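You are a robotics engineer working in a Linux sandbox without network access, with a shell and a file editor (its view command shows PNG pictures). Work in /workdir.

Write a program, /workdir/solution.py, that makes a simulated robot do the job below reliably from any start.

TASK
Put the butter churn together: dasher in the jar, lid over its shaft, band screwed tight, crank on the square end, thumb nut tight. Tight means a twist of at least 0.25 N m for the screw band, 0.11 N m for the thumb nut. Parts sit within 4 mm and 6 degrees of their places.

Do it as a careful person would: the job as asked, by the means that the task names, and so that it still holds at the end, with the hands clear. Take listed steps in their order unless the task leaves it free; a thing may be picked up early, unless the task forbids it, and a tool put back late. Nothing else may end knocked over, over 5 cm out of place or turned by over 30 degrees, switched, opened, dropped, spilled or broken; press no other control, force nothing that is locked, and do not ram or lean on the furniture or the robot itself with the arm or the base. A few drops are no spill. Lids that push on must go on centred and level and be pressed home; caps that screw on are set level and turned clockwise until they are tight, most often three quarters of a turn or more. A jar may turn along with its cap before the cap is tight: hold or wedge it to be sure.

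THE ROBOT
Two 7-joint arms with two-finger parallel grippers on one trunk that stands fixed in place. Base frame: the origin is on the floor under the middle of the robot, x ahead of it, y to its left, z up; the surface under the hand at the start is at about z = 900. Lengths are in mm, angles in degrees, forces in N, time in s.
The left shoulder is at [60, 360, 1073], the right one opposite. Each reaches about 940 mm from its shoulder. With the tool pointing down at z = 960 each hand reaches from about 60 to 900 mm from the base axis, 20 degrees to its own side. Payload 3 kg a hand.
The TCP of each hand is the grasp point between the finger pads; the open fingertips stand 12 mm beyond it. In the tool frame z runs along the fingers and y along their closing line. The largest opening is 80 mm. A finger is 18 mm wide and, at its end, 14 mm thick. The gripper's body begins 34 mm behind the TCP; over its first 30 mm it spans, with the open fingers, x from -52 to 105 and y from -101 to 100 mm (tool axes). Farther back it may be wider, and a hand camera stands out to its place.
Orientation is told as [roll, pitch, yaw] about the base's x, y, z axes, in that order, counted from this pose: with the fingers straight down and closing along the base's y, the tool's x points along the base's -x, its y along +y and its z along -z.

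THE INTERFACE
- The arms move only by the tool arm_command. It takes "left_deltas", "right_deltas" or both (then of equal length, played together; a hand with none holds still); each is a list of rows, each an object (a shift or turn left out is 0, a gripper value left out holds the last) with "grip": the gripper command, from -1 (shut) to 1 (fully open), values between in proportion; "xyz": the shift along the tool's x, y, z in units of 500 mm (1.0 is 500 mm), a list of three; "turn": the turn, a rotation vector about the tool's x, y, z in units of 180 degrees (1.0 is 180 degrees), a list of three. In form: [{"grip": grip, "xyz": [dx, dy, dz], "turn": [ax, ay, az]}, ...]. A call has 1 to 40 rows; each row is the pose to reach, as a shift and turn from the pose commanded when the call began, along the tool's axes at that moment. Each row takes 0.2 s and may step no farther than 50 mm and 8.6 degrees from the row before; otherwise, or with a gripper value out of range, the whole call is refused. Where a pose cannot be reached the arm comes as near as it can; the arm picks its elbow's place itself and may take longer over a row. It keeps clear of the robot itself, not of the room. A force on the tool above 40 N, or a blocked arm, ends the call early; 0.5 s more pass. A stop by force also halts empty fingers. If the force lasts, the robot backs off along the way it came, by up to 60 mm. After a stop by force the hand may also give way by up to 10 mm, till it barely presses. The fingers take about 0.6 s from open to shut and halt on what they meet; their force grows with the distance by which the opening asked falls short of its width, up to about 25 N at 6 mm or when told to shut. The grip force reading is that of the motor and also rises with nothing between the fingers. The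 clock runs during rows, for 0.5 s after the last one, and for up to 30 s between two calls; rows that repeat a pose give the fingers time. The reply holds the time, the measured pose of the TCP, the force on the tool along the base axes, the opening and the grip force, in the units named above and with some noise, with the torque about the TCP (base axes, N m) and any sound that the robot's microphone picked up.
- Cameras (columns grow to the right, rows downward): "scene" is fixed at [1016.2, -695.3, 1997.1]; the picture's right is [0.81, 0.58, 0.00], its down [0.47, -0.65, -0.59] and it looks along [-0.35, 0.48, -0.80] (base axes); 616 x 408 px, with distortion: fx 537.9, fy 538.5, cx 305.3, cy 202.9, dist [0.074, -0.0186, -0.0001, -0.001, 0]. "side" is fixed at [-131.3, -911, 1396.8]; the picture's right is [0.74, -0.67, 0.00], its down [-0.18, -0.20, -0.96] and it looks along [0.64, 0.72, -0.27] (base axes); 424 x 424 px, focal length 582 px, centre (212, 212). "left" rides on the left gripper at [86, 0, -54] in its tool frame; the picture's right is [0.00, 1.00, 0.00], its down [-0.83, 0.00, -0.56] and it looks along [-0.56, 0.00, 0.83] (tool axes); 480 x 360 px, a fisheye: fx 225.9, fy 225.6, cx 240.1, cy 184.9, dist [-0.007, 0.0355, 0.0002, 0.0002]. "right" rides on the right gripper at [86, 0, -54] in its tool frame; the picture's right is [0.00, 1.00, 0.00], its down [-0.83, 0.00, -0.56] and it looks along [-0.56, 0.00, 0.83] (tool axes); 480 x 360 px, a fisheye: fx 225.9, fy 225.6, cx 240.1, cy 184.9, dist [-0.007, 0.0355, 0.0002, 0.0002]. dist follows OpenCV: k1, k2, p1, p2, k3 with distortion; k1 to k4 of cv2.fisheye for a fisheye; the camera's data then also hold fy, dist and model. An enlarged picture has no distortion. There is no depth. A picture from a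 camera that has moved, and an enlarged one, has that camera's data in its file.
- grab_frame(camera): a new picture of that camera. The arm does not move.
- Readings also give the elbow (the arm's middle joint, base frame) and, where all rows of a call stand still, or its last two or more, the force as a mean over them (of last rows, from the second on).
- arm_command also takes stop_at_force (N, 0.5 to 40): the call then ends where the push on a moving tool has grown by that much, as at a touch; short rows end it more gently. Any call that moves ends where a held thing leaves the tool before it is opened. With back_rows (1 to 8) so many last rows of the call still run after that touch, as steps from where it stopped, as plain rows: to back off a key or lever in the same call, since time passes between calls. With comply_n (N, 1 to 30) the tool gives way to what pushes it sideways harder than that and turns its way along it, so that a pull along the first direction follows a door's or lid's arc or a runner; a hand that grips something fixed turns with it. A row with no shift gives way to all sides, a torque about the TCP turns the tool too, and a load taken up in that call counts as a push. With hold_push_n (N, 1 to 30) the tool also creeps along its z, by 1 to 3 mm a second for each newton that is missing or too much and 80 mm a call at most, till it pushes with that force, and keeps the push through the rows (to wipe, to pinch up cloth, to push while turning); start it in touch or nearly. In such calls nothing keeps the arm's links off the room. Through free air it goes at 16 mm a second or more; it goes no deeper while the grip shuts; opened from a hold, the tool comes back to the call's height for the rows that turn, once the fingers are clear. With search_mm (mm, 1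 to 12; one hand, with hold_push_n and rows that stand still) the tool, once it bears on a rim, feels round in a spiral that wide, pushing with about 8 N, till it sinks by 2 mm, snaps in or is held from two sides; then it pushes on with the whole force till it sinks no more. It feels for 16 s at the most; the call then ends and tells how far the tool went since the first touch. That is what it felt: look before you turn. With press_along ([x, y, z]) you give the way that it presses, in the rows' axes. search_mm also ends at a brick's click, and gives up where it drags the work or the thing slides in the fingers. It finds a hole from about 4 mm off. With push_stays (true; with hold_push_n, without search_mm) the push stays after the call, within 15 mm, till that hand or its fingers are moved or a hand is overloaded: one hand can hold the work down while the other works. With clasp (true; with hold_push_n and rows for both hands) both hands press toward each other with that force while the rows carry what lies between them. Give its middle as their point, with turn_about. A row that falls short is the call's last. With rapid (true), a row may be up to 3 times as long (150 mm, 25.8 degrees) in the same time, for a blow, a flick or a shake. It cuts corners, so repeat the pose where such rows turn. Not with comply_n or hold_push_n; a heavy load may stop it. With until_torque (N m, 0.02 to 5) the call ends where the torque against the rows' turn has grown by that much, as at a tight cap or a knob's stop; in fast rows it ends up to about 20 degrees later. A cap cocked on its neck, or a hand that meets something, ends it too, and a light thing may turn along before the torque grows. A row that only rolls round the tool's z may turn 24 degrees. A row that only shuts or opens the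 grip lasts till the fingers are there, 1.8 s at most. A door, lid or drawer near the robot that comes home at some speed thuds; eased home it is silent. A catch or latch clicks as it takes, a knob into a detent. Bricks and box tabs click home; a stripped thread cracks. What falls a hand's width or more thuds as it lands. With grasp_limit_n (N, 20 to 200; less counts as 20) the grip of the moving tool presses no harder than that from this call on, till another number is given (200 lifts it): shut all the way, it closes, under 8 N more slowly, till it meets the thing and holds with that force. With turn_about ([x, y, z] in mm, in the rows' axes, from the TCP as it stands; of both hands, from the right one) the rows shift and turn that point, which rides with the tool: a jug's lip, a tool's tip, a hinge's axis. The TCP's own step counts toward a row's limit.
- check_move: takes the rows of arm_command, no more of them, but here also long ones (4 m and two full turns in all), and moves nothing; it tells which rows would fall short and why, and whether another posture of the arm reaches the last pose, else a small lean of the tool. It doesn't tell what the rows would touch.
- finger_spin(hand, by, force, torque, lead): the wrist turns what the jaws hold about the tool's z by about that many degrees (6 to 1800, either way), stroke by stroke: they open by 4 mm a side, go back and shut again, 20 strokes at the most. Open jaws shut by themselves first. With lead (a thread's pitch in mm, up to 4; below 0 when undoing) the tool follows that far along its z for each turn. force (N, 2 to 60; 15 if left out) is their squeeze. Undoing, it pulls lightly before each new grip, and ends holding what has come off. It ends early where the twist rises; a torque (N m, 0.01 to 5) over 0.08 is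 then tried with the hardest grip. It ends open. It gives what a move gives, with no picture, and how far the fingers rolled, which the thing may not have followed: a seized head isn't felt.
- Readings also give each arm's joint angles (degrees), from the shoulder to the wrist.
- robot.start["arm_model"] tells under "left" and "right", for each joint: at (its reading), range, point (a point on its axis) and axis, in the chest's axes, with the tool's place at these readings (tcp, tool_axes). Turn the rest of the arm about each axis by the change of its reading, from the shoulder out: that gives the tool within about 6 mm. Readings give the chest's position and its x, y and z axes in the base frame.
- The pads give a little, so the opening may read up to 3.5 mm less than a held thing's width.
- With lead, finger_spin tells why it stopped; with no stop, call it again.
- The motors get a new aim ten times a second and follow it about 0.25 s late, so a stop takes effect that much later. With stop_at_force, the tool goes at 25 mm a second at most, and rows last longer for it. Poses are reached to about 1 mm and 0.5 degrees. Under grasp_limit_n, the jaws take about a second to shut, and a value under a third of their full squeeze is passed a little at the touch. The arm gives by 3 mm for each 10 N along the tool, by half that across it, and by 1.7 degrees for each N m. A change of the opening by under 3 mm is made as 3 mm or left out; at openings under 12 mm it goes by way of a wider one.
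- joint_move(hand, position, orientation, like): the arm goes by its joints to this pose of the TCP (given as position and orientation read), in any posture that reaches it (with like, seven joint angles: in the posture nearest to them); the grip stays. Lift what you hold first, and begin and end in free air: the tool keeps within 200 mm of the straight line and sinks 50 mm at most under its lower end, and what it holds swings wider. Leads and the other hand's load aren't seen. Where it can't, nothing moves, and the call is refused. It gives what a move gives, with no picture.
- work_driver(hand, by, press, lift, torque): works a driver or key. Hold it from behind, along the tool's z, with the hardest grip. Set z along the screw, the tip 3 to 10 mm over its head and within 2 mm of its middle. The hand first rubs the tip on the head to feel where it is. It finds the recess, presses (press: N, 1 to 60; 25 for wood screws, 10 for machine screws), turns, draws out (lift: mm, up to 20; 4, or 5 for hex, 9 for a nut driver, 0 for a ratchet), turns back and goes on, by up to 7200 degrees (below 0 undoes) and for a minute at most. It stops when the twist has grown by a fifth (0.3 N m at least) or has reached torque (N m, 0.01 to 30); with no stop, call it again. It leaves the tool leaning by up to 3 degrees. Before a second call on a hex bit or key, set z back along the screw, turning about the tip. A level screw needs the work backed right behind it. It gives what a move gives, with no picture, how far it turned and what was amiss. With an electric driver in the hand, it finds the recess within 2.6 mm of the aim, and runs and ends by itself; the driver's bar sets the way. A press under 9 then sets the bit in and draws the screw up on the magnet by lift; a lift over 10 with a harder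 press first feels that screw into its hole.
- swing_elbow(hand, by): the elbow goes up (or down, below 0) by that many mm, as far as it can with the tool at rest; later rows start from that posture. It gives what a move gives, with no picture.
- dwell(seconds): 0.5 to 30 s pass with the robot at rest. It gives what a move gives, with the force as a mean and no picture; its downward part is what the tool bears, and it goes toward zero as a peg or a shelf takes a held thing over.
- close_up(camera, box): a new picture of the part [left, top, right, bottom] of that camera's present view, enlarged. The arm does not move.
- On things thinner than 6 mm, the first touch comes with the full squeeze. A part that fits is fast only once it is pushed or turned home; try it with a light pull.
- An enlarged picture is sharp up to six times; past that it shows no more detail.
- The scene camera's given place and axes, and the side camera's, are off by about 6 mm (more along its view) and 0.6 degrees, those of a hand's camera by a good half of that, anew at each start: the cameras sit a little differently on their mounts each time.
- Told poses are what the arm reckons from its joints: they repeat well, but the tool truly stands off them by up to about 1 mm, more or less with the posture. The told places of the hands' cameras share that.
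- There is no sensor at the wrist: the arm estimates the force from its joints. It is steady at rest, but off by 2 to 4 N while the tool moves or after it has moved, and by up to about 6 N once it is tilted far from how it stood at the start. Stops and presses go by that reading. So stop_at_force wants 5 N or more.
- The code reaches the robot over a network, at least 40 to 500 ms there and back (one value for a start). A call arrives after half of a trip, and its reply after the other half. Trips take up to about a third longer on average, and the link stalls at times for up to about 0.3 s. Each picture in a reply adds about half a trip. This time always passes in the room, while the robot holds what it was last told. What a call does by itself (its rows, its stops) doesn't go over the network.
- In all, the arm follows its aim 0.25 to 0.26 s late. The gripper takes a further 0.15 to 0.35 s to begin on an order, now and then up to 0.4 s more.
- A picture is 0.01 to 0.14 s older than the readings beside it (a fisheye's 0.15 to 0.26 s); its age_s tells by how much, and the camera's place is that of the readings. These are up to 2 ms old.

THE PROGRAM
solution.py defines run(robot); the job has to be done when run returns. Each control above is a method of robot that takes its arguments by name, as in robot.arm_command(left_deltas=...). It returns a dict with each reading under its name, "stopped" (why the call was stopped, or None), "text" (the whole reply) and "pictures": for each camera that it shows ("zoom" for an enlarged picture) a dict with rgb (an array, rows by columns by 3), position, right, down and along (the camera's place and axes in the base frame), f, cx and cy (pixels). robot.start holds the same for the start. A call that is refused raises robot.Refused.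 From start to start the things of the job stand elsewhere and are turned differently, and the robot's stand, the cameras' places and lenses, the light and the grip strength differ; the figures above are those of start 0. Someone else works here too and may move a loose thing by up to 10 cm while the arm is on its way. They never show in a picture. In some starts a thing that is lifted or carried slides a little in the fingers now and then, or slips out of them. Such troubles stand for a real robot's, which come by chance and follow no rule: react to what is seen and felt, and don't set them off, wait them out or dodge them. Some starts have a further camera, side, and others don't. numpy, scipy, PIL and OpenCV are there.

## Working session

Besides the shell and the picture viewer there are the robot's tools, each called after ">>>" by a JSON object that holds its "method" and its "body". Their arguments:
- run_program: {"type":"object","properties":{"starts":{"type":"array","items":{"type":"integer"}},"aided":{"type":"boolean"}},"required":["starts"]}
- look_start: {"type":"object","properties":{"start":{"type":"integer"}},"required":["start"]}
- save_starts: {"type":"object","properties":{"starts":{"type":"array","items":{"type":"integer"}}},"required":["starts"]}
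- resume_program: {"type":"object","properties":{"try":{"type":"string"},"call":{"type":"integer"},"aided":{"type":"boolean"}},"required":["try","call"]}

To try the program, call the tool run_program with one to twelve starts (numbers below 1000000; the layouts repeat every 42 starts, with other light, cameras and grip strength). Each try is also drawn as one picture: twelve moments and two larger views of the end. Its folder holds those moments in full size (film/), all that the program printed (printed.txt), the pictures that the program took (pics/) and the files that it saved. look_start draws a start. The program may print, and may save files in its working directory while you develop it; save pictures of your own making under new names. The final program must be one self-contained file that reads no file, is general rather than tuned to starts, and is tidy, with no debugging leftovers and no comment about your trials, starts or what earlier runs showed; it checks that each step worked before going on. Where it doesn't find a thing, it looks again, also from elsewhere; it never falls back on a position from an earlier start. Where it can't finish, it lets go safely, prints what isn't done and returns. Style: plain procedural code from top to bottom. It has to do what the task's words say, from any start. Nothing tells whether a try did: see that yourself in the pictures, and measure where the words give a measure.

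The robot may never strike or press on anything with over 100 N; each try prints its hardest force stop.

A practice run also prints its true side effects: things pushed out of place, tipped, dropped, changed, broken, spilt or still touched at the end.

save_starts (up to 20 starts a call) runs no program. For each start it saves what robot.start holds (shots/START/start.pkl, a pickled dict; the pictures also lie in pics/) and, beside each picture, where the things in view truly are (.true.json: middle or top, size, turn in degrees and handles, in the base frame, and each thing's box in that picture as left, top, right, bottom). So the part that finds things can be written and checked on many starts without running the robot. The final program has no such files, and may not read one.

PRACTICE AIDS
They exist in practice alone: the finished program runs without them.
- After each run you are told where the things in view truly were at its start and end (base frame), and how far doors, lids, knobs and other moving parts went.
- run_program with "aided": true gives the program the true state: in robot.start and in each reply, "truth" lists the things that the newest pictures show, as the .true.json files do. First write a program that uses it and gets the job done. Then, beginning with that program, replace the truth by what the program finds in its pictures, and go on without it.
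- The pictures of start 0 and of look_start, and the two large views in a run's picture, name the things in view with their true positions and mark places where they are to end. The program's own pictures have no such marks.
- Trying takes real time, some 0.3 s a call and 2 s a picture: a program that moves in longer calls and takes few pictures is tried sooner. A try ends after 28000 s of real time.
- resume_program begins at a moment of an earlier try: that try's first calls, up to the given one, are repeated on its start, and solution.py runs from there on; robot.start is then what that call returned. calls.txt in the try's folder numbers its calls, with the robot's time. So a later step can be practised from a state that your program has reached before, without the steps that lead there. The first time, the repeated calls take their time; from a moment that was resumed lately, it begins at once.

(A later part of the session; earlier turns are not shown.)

View /workdir/v/m1.png

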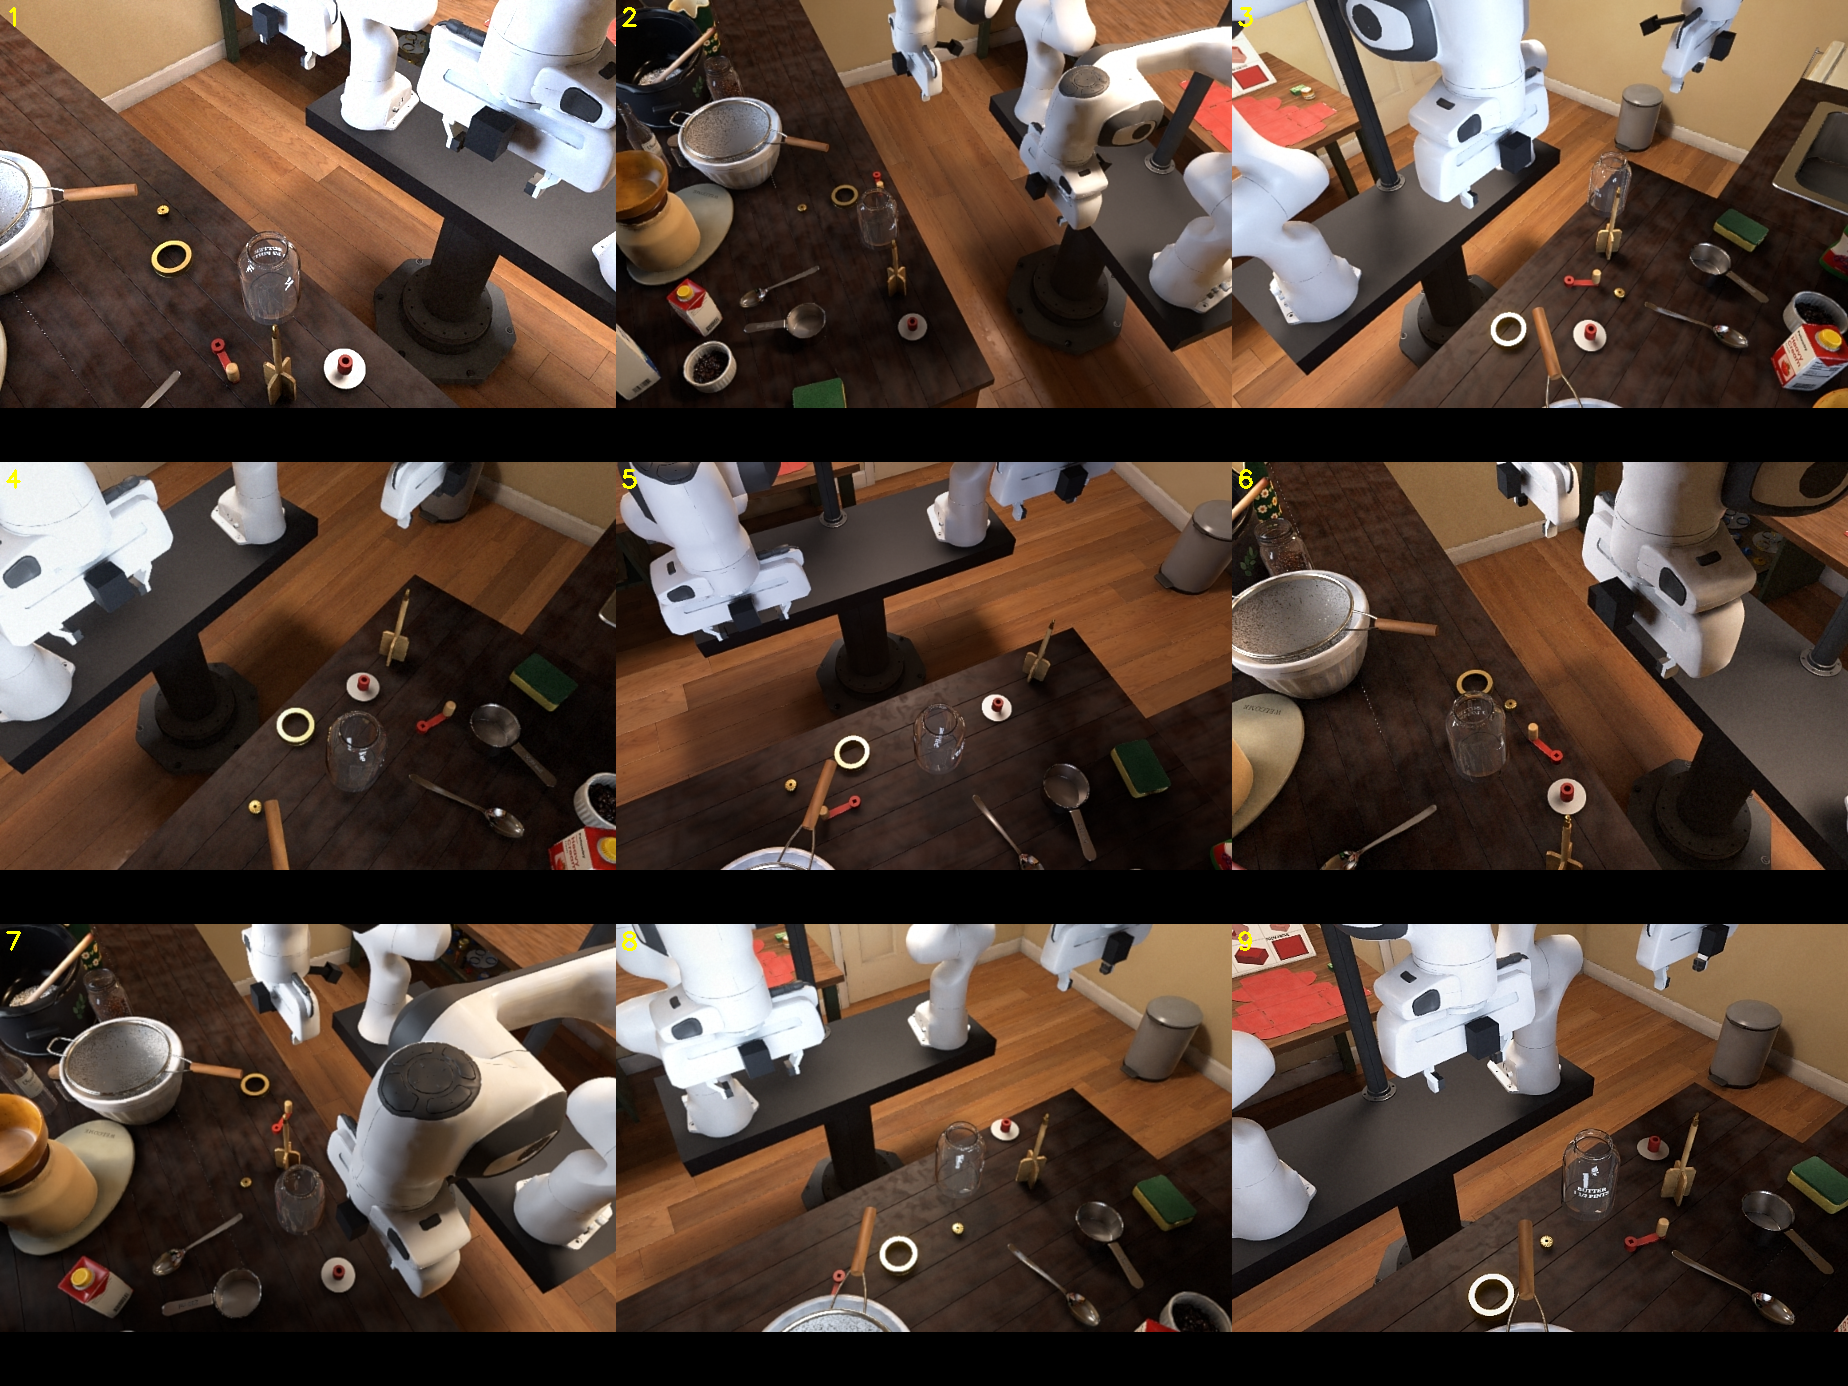

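View /workdir/v/m2.png

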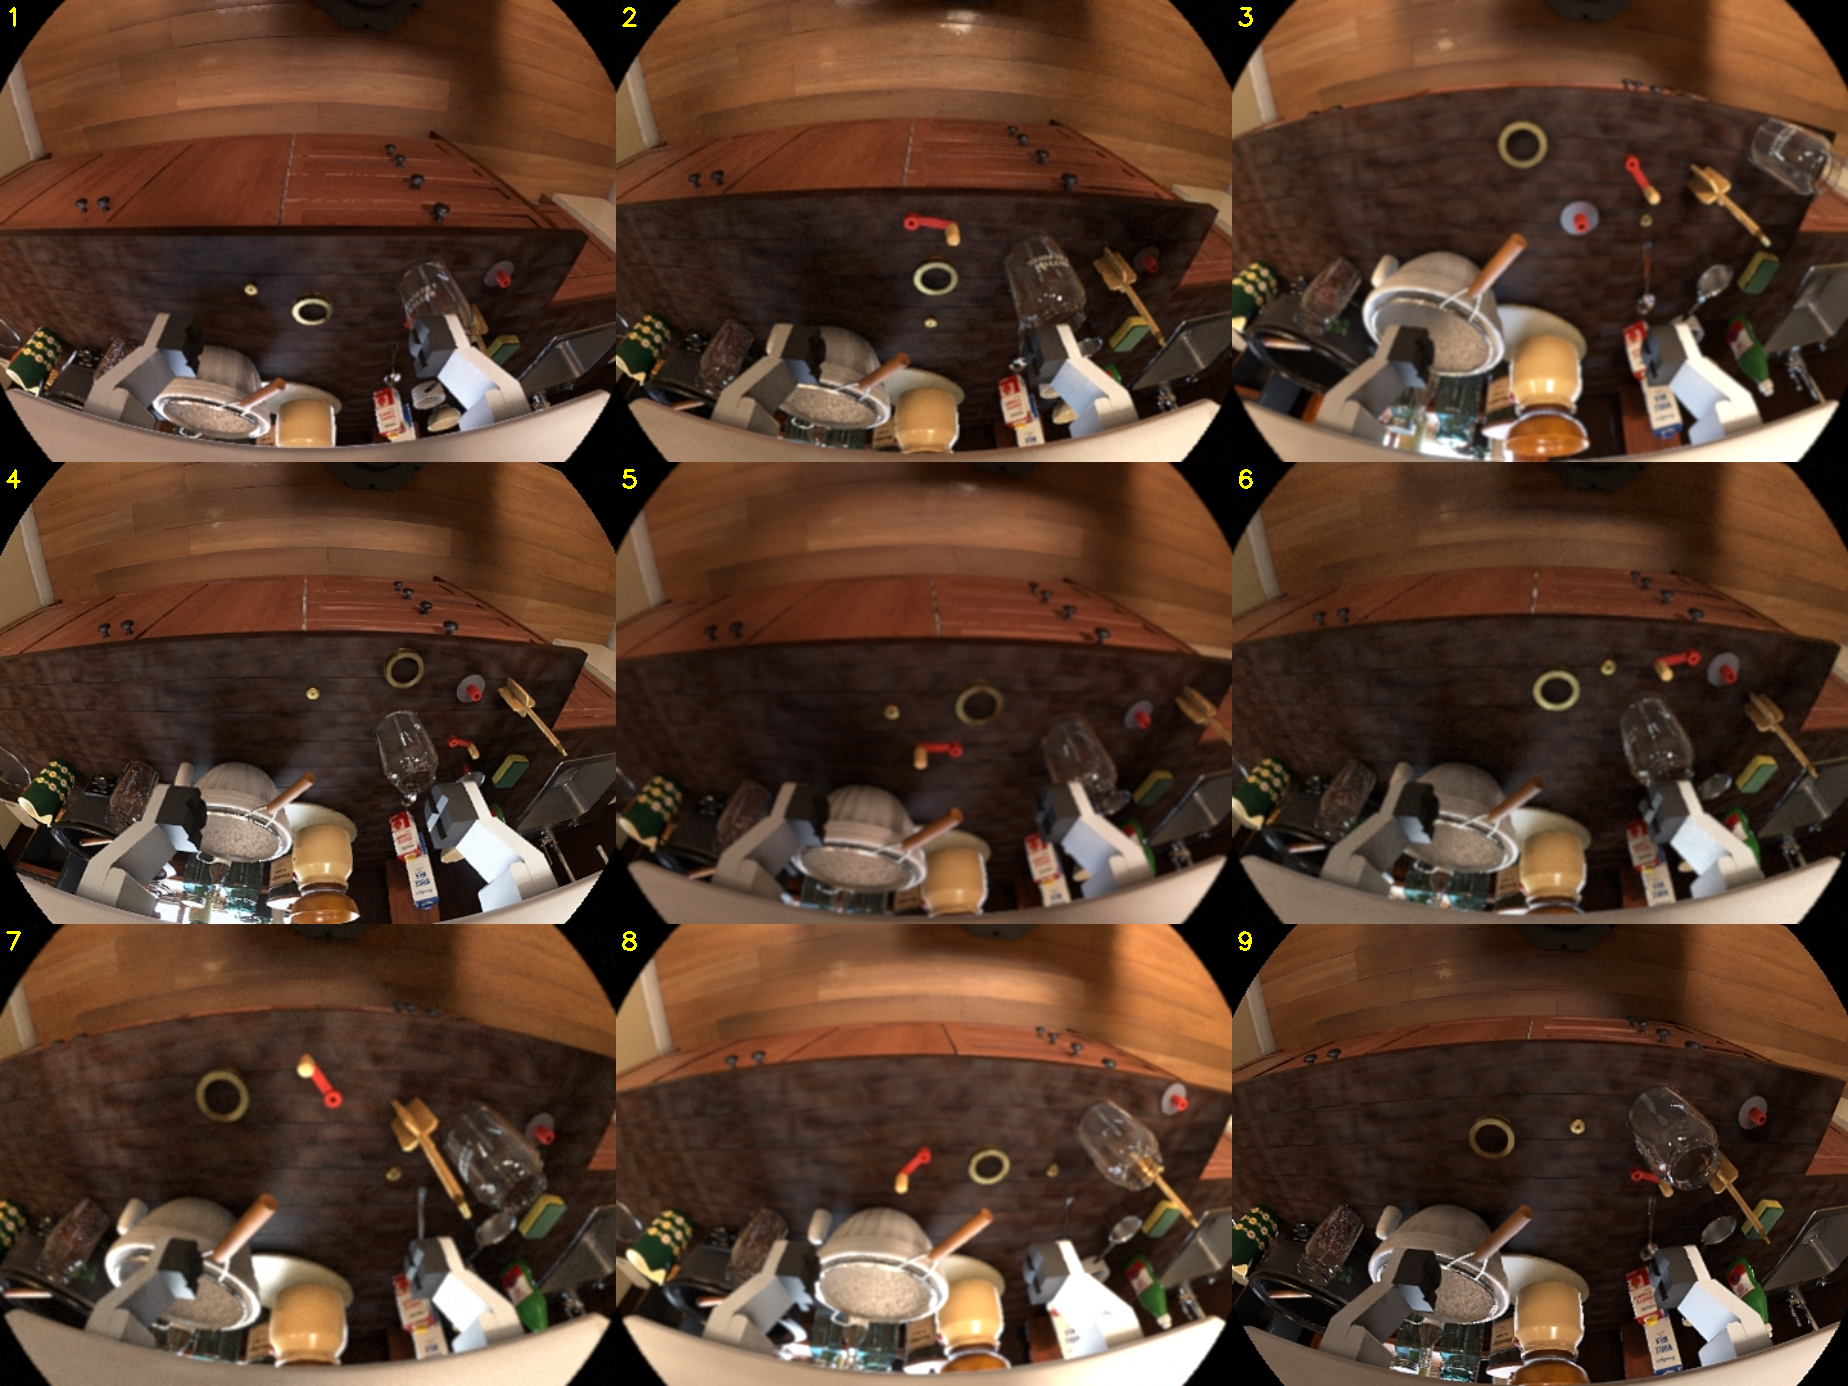

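```bash
cd /workdir; mkdir -p dev; cat > dev/base.py <<'E'
import numpy as np, cv2, pickle
from scipy.spatial.transform import Rotation as Rot
R0 = np.diag([-1.0, 1.0, -1.0])
S = {}
def rot(roll=0, pitch=0, yaw=0):
    return Rot.from_euler('xyz', [roll, pitch, yaw], degrees=True).as_matrix() @ R0
def pose(h):
    r = S['r']
    return np.array(r[h + '_position'], float), rot(*r[h + '_orientation'])
def call(name, **k):
    r = getattr(S['robot'], name)(**k)
    if 'left_position' in r: S['r'] = r
    return r
def move(h, p, R=None, grip=None, step=40.0, astep=8.0, hold=0, **k):
    p = np.array(p, float)
    while True:
        p0, A = pose(h)
        if R is None: R = A
        d = A.T @ (p - p0); w = Rot.from_matrix(A.T @ R).as_rotvec(degrees=True)
        n = max(1, int(np.ceil(max(np.linalg.norm(d) / step, np.linalg.norm(w) / astep))))
        rows = []
        for i in range(1, min(n, 38) + 1):
            row = {'xyz': list(d * i / n / 500), 'turn': list(w * i / n / 180)}
            if grip is not None: row['grip'] = grip / 40.0 - 1
            rows.append(row)
        rows += [rows[-1]] * hold
        r = call('arm_command', **{h + '_deltas': rows}, **k)
        if n <= 38 or r['stopped']: return r
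def truth(r):
    return {t['name']: t for t in r['truth']}
def project(pic, P):
    d = np.array(P, float) - pic['position']
    x, y, z = d @ pic['right'], d @ pic['down'], d @ pic['along']
    if pic.get('model') == 'fisheye':
        r = np.hypot(x, y); t = np.arctan2(r, z); k = pic['dist']
        td = t * (1 + k[0]*t**2 + k[1]*t**4 + k[2]*t**6 + k[3]*t**8)
        s = td / np.maximum(r, 1e-9)
        return np.stack([pic['cx'] + pic['f'] * x * s, pic['cy'] + pic['fy'] * y * s], -1)
    return np.stack([pic['cx'] + pic['f'] * x / z, pic['cy'] + pic.get('fy', pic['f']) * y / z], -1)
E
cat > dev/e1.py <<'E'
def zoom(h, P, rad, name):
    pic = call('grab_frame', camera=h)['pictures'][h]
    u = project(pic, P); w = max(40, 226 * rad / np.linalg.norm(np.array(P) - pic['position']))
    r = call('close_up', camera=h, box=[int(max(0,u[0]-w)), int(max(0,u[1]-w)), int(min(480,u[0]+w)), int(min(360,u[1]+w))])
    z = r['pictures']['zoom']
    print(name, z['rgb'].shape, {k: v for k, v in z.items() if k != 'rgb'})
    pickle.dump((pic, z, S['r']['text']), open(name + '.pkl', 'wb'))
def run(robot):
    S['robot'] = robot; S['r'] = robot.start
    T = truth(robot.start)
    print(robot.start['truth'])
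    c = {k: np.array(v['centre']) for k, v in T.items()}
    # right hand: crank, band, nut
    for n in ['crank', 'screw band']:
        P = c[n]
        r = move('right', [P[0] + 20, P[1], 1150], rot())
        r = move('right', [P[0] + 0, P[1], 1000], rot())
        print(r['text']); print(list(r.keys()), list(r['pictures']))
        zoom('right', P, 50, 'a_' + n.split()[-1])
        r = move('right', [P[0] + 0, P[1], 1150], rot())
    r = move('right', [550, -300, 1200], rot())
    P = c['churn lid']
    move('left', [P[0], P[1] + 20, 1150], rot())
    move('left', [P[0], P[1] + 20, 1000], rot())
    zoom('left', P, 45, 'a_lid')
    move('left', [P[0], P[1] + 20, 1150], rot())
    P = c['wooden dasher']
    move('left', [P[0], P[1], 1130], rot())
    zoom('left', [P[0], P[1], 1085], 20, 'a_tip')
    zoom('left', [P[0], P[1], 1000], 80, 'a_dasher')
    zoom('left', c['thumb nut'], 20, 'a_nut')
    P = c['churn jar']
    move('left', [P[0], P[1], 1150], rot())
    zoom('left', [P[0], P[1], 1030], 60, 'a_jar')
    move('left', [P[0]-130, P[1], 1150], rot())
    move('left', [P[0]-100, P[1], 1060], rot(0, -35, 0))
    zoom('left', [P[0], P[1], 1030], 60, 'a_jar2')
    zoom('left', [P[0], P[1], 970], 100, 'a_jar3')
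    P = c['wooden dasher']
    zoom('left', [P[0], P[1], 1085], 20, 'a_tip2')
E
cat dev/base.py dev/e1.py > solution.py
```

```text
(no output)
```

>>> {"method": "run_program", "body": {"starts": [0], "aided": true}}

```text
start 0: the program ran to its end; ended at 31 s after 34 calls; force stops 0; side effects: none; picture: runs/003_start0/film.png
truly, at the start (base frame, mm): churn jar middle [662.0, -11.0, 975.0], turned -11.0 degrees; wooden dasher middle [790.0, -9.0, 999.0], turned 105.0 degrees; churn lid middle [673.0, 147.0, 916.0], turned -155.0 degrees; crank middle [711.0, -212.0, 921.0], turned -76.0 degrees; screw band middle [714.0, -316.0, 908.0], turned 101.0 degrees; thumb nut middle [770.0, -102.0, 907.0], turned -138.0 degrees; mesh strainer middle [920.0, -341.0, 1018.0], turned -38.0 degrees; mixing bowl middle [961.0, -374.0, 974.0], turned -90.0 degrees; salt shaker middle [916.0, -494.0, 935.0], turned -90.0 degrees
truly, at the end (base frame, mm): churn jar middle [662.0, -11.0, 975.0], turned -11.0 degrees; wooden dasher middle [790.0, -9.0, 999.0], turned 105.0 degrees; churn lid middle [673.0, 147.0, 916.0], turned -155.0 degrees; crank middle [711.0, -212.0, 921.0], turned -76.0 degrees; screw band middle [714.0, -316.0, 908.0], turned 101.0 degrees; thumb nut middle [770.0, -102.0, 907.0], turned -138.0 degrees; top drawer middle [845.0, 75.0, 778.0], slid to 0.0 (shut 0.0, open 465.0); mesh strainer middle [921.0, -340.0, 1018.0], turned -37.0 degrees; measuring cup middle [970.0, 140.0, 926.0], turned -15.0 degrees
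truly, parts that move: top drawer slides from 0 (shut) to 465 (open) mm: 0 at the start, 0 to 0 on the way, 0 at the end; second drawer slides from 0 (shut) to 465 (open) mm: 0 at the start, 0 to 0 on the way, 0 at the end
', 'right_joint angles', 'right_elbow', "right joints allow a turn about the tool's z of", 'chest position', 'chest axes', 'truth', 'pictures'] []
a_band (480, 480, 3) {'position': array([ 627.7, -317.2, 1052.8]), 'right': array([9.0e-04, 1.0e+00, 4.6e-03]), 'down': array([ 0.8256, -0.0033,  0.5643]), 'along': array([ 0.5643,  0.0033, -0.8256]), 'f': 748.7, 'cx': 236.4, 'cy': 295.8, 'age_s': 0.198}
a_lid (480, 480, 3) {'position': array([ 586.9,  166.3, 1052.4]), 'right': array([7.e-04, 1.e+00, 4.e-04]), 'down': array([ 8.272e-01, -8.000e-04,  5.620e-01]), 'along': array([ 5.620e-01, -1.000e-04, -8.272e-01]), 'f': 790.0, 'cx': 348.6, 'cy': 271.6, 'age_s': 0.208}
a_tip (480, 480, 3) {'position': array([ 661.5,   50.4, 1189.1]), 'right': array([6.e-04, 1.e+00, 3.e-04]), 'down': array([ 8.271e-01, -6.000e-04,  5.621e-01]), 'along': array([ 0.5621,  0.    , -0.8271]), 'f': 1057.2, 'cx': 665.2, 'cy': -103.5, 'age_s': 0.219}
a_dasher (480, 480, 3) {'position': array([ 661.5,   50.4, 1189.1]), 'right': array([6.e-04, 1.e+00, 3.e-04]), 'down': array([ 8.271e-01, -6.000e-04,  5.621e-01]), 'along': array([ 5.621e-01, -1.000e-04, -8.271e-01]), 'f': 597.7, 'cx': 424.1, 'cy': 241.1, 'age_s': 0.221}
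a_nut (480, 480, 3) {'position': array([ 661.5,   50.3, 1189.1]), 'right': array([6.e-04, 1.e+00, 3.e-04]), 'down': array([ 8.271e-01, -7.000e-04,  5.621e-01]), 'along': array([ 5.621e-01, -1.000e-04, -8.271e-01]), 'f': 961.4, 'cx': 774.6, 'cy': 493.8, 'age_s': 0.206}
a_jar (480, 480, 3) {'position': array([ 576.1,  -11.7, 1203.4]), 'right': array([5.e-04, 1.e+00, 7.e-04]), 'down': array([ 8.269e-01, -8.000e-04,  5.624e-01]), 'along': array([ 5.624e-01,  3.000e-04, -8.269e-01]), 'f': 697.6, 'cx': 240.2, 'cy': 350.1, 'age_s': 0.215}
a_jar2 (480, 480, 3) {'position': array([ 460.6,  -11.3, 1054.8]), 'right': array([ 0.0044,  1.    , -0.0041]), 'down': array([0.3563, 0.0024, 0.9344]), 'along': array([ 0.9344, -0.0054, -0.3563]), 'f': 707.4, 'cx': 236.4, 'cy': 43.2, 'age_s': 0.217}
a_jar3 (480, 480, 3) {'position': array([ 460.6,  -11.4, 1054.9]), 'right': array([ 0.0042,  1.    , -0.0041]), 'down': array([0.3565, 0.0024, 0.9343]), 'along': array([ 0.9343, -0.0053, -0.3565]), 'f': 443.9, 'cx': 236.1, 'cy': 262.2, 'age_s': 0.196}
a_tip2 (480, 480, 3) {'position': array([ 460.6,  -11.4, 1054.9]), 'right': array([ 0.0042,  1.    , -0.0041]), 'down': array([0.3565, 0.0024, 0.9343]), 'along': array([ 0.9343, -0.0053, -0.3565]), 'f': 1058.5, 'cx': 229.2, 'cy': -299.3, 'age_s': 0.214}
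```

```bash
cd /workdir/runs/003_start0; ls . pics; head -c 7000 printed.txt | cut -c1-1500; cat calls.txt | head -50 | cut -c1-200
```

```text
.:
a_band.pkl
a_crank.pkl
a_dasher.pkl
a_jar.pkl
a_jar2.pkl
a_jar3.pkl
a_lid.pkl
a_nut.pkl
a_tip.pkl
a_tip2.pkl
calls.txt
film
film.png
pics
printed.txt
solution.py

pics:
000_left.json
000_left.png
000_right.json
000_right.png
000_scene.json
000_scene.png
000_side.json
000_side.png
003_right.json
003_right.png
004_zoom.json
004_zoom.png
009_right.json
009_right.png
010_zoom.json
010_zoom.png
017_left.json
017_left.png
018_zoom.json
018_zoom.png
021_left.json
021_left.png
022_zoom.json
022_zoom.png
024_left.json
024_left.png
025_zoom.json
025_zoom.png
026_left.json
026_left.png
027_zoom.json
027_zoom.png
029_left.json
029_left.png
030_zoom.json
030_zoom.png
034_left.json
034_left.png
035_zoom.json
035_zoom.png
036_left.json
036_left.png
037_zoom.json
037_zoom.png
038_left.json
038_left.png
039_zoom.json
039_zoom.png
[{'name': 'churn jar', 'centre': [662.0, -11.0, 975.0], 'size': [94.0, 94.0, 150.0], 'yaw': -11.0, 'tilt': 0, 'foot_top_z': [900.0, 1050.0]}, {'name': 'wooden dasher', 'centre': [790.0, -9.0, 999.0], 'size': [51.0, 51.0, 198.0], 'yaw': 105.0, 'tilt': 0, 'foot_top_z': [900.0, 1097.0]}, {'name': 'churn lid', 'centre': [673.0, 147.0, 916.0], 'size': [62.0, 62.0, 32.0], 'yaw': -155.0, 'tilt': 0, 'foot_top_z': [900.0, 932.0]}, {'name': 'crank', 'centre': [711.0, -212.0, 921.0], 'size': [74.0, 19.0, 42.0], 'yaw': -76.0, 'tilt': 0, 'foot_top_z': [900.0, 942.0]}, {'name': 'screw band', 'centre': [714.0, -316.0, 908.0], 'size': [69.0, 69.0, 16.0], 'yaw': 101.0, 'tilt': 0, 'foot_top_z': [900.0, 916.0]}, {'name': 'thumb nut', 'centre': [770.0, -102.0, 907.0], 'size': [21.0, 21.0, 14.0], 'yaw': -138.0, 'tilt': 0, 'foot_top_z':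 [900.0, 914.0]}, {'name': 'mesh strainer', 'centre': [920.0, -341.0, 1018.0], 'size': [409.0, 208.0, 85.0], 'yaw': -38.0, 'tilt': 0, 'foot_top_z': [975.0, 1061.0]}, {'name': 'mixing bowl', 'centre': [961.0, -374.0, 974.0], 'size': [244.0, 240.0, 149.0], 'yaw': -90.0, 'tilt': 0, 'foot_top_z': [900.0, 1049.0]}, {'name': 'salt shaker', 'centre': [916.0, -494.0, 935.0], 'size': [38.0, 38.0, 70.0], 'yaw': -90.0, 'tilt': 0, 'foot_top_z': [900.0, 970.0]}]
time_s: 3.1
left_position: [516.2, 123.2, 1186.8]
left_orientation: [0.0, 0.0, 0.0]
left_force: [1.0, 0.8, -0.8]
left_moment: [0.0, 0.21, 0.23]
left_grip_width: 79.9
left_grip_force: 0.0
left_joint angles: [17.2, -8.8, 9.4, 111.4, 1.5, 77.3, 26.2]
left_elbow: [86.0, 338.0, 1398.2]
right_position: [711.6, -212.0, 1001.1]
right_orientation: [0.0, -0.1, -0.1]
right_force: [-0.8, -1.9, 0.6]
right_moment: [0.19, -0.21, -0.03]
right_grip_width: 79.9
right_grip_force: 0.0
right_joint angles: [9.1, 24.5, 4.3, 95.3, -2.1, 60.2, 14.1]
right_elbow: [262.1, -320.9, 1325.9]
right joints allow a turn about the tool's z of: [110.0, -250.0]
chest position: [-0.2, 0.2, 1073.0]
chest axes: [[1.0, 0.0, 0.0002], [0.0, 1.0, -0.0001], [-0.0002, 0.0001, 1.0]]
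['stopped', 'text', 'time_s', 'left_position', 'left_orientation', 'left_force', 'left_moment', 'left_grip_width', 'left_grip_force', 'left_joint angles', 'left_elbow', 'right_position', 'right_orientation', 'right_force', 'right_moment', 'right_grip_width', 'right_grip_force', 'right_joint angles', 'right_elbow', "right joints allow a turn about the tool's z of", 'chest position', 'chest axes', 'truth', 'pictures'] []
a_crank (480, 480, 3) {'position': array([ 624.9, -212.1, 1053.1]), 'right': array([1.8e-03, 1.0e+00, 1.0e-04]), 'down': array([ 0.826 , -0.0015,  0.5638]), 'along': array([ 0.5638, -0.0009, -0.826 ]), 'f': 697.6, 'cx': 240.2, 'cy': 259.1, 'age_s': 0.199}
time_s: 8.5
left_position: [516.6, 123.0, 1186.6]
left_orientation: [0.0, 0.0, 0.0]
left_force: [1.0, 0.7, 2.4]
left_moment: [-0.13, 0.09, 0.18]
left_grip_width: 79.9
left_grip_force: 0.0
left_joint angles: [17.2, -8.8, 9.5, 111.4, 1.5, 77.3, 26.2]
left_elbow: [86.0, 338.0, 1398.2]
right_position: [714.7, -316.9, 1000.4]
right_orientation: [0.3, -0.1, -0.1]
right_force: [0.1, -0.4, 0.0]
right_moment: [-0.06, -0.02, 0.06]
right_grip_width: 79.9
right_grip_force: 0.2
right_joint angles: [2.3, 22.2, 1.6, 98.8, -0.4, 58.8, 4.1]
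right_elbow: [256.1, -350.0, 1333.9]
right joints allow a turn about the tool's z of: [120.0, -240.0]
chest position: [0.1, -0.0, 1073.0]
chest axes: [[1.0, 0.0, -0.0001], [0.0, 1.0, 0.0001], [0.0001, -0.0001, 1.0]]
['stopped', 'text', 'time_s', 'left_position', 'left_orientation', 'left_force', 'left_moment', 'left_grip_width', 'left_grip_force', 'left_joint angles', 'left_elbow', 'right_position', 'right_orientation', 'right_force', 'right_moment', 'right_grip_width', 'right_grip_force', 'right_joint angles', 'right_elbow', "right joints allow a turn about the tool's z of", 'chest position', 'chest axes', 'truth', 'pictures'] []
a_band (480, 480, 3) {'position': array([ 627.7, -317.2, 1052.8]), 'right': array([9.0e-04, 1.0e+00, 4.6e-03]), 'down': array([ 0.8256, -0.0033,  0.5643]), 'along': array([ 0.5643,  0.0033, -0.8256]), 'f': 748.7, 'cx': 236.4, 'cy': 295.8, 'age_s': 0.198}
a_lid (480, 480, 3) {'position': array([ 586.9,  166.3, 1052.4]), 'right': array([7.e-04, 1.e+00, 4.e-04]), 'down': array([ 8.272e-01, -8.000e-04,  5.620e-01]), 'along': array([ 5.620e-01, -1.000e-04, -8.272e-01]), 'f': 790.0, 'cx': 348.6, 'cy': 271.6, 'age_s': 0.208}
a_tip (480, 480, 3) {'position': array([ 661.5,   50.4, 1189.1]), 'right': array([6.e-04, 1.e+00, 3.e-04]), 'down': array([ 8.271e-01, -6.000e-04,  5.621e-01]), 'along': array([ 0.5621,  0.    , -0.8271]), 'f': 1057.2, 'cx': 665.2, 'cy': -103.5, 'age_s': 0.219}
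a_dasher (480, 480, 3) {'position': array([ 661.5,   50.4, 1189.1]), 'right': array([6.e-04, 1.e+00, 3.e-04]), 'down': array([ 8.271e-01, -6.000e-04,  5.621e-01]), 'along': array([ 5.621e-01, -1.000e-04, -8.271e-01]), 'f': 597.7, 'cx': 424.1, 'cy': 241.1, 'age_s': 0.221}
a_nut (480, 480, 3) {'position': array([ 661.5,   50.3, 1189.1]), 'right': array([6.e-04, 1.e+00, 3.e-04]), 'down': array([ 8.271e-01, -7.000e-04,  5.621e-01]), 'along': array([ 5.621e-01, -1.000e-04, -8.271e-01]), 'f': 961.4, 'cx': 774.6, 'cy': 493.8, 'age_s': 0.206}
a_jar (480, 480, 3) {'position': array([ 576.1,  -11.7, 1203.4]), 'right': array([5.e-04, 1.e+00, 7.e-04]), 'down': array([ 8.269e-01, -8.000e-04,  5.624e-01]), 'along': array([ 5.624e-01,  3.000e-04, -8.269e-01]), 'f': 697.6, 'cx': 240.2, 'cy': 350.1, 'age_s': 0.215}
a_jar2 (480, 480, 3) {'position': array([ 460.6,  -11.3, 1054.8]), 'right': array([ 0.0044,  1.    , -0.0041]), 'down': array([0.3563, 0.0024, 0.9344]), 'along': array([ 0.9344, -0.0054, -0.3563]), 'f': 707.4, 'cx': 236.4, 'cy': 43.2, 'age_s': 0.217}
a_jar3 (480, 480, 3) {'position': array([ 460.6,  -11.4, 1054.9]), 'right': array([ 0.0042,  1.    , -0.0041]), 'down': array([0.3565, 0.0024, 0.9343]), 'along': array([ 0.9343, -0.0053, -0.3565]), 'f': 443.9, 'cx': 236.1, 'cy': 262.2, 'age_s': 0.196}
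a_tip2 (480, 480, 3) {'position': array([ 460.6,  -11.4, 1054.9]), 'right': array([ 0.0042,  1.    , -0.0041]), 'down': array([0.3565, 0.0024, 0.9343]), 'along': array([ 0.9343, -0.0053, -0.3565]), 'f': 1058.5, 'cx': 229.2, 'cy': -299.3, 'age_s': 0.214}
1 1.5 s arm_command
2 3.1 s arm_command
3 3.4 s grab_frame
4 3.7 s close_up
5 5.4 s arm_command
6 6.8 s arm_command
7 8.5 s arm_command
8 8.7 s grab_frame
9 9.1 s close_up
10 10.8 s arm_command
11 12.7 s arm_command
12 14.5 s arm_command
13 16.2 s arm_command
14 16.5 s grab_frame
15 16.9 s close_up
16 18.6 s arm_command
17 20.8 s arm_command
18 21.1 s grab_frame
19 21.4 s close_up
20 21.9 s grab_frame
21 22.3 s close_up
22 22.6 s grab_frame
23 23.0 s close_up
24 24.7 s arm_command
25 25.0 s grab_frame
26 25.4 s close_up
27 27.0 s arm_command
28 28.8 s arm_command
29 29.0 s grab_frame
30 29.4 s close_up
31 29.8 s grab_frame
32 30.2 s close_up
33 30.6 s grab_frame
34 31.0 s close_up
```

```bash
cd /workdir; cat > mz.py <<'E'
import pickle,cv2,numpy as np,sys,glob
fs=sys.argv[2:]
ims=[]
for f in fs:
    if f.endswith('pkl'):
        im=pickle.load(open(f,'rb'))[1]['rgb'][:,:,::-1].copy()
    else: im=cv2.imread(f)
    s=min(560/im.shape[0],560/im.shape[1]); im=cv2.resize(im,None,fx=s,fy=s,interpolation=cv2.INTER_CUBIC)
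    c=np.zeros((560,560,3),np.uint8); c[:im.shape[0],:im.shape[1]]=im[:560,:560]
    cv2.putText(c,f.split('/')[-1],(5,20),0,0.6,(0,255,255),1)
    ims.append(c)
n=3 if len(ims)!=4 else 2
n=min(n,len(ims))
while len(ims)%n: ims.append(np.zeros_like(ims[0]))
cv2.imwrite(sys.argv[1],np.vstack([np.hstack(ims[i:i+n]) for i in range(0,len(ims),n)]))
E
python3 mz.py v/m1.png runs/003_start0/a_{crank,band,lid,tip,dasher,nut,jar,jar2,jar3}.pkl
```

```text
(no output)
```

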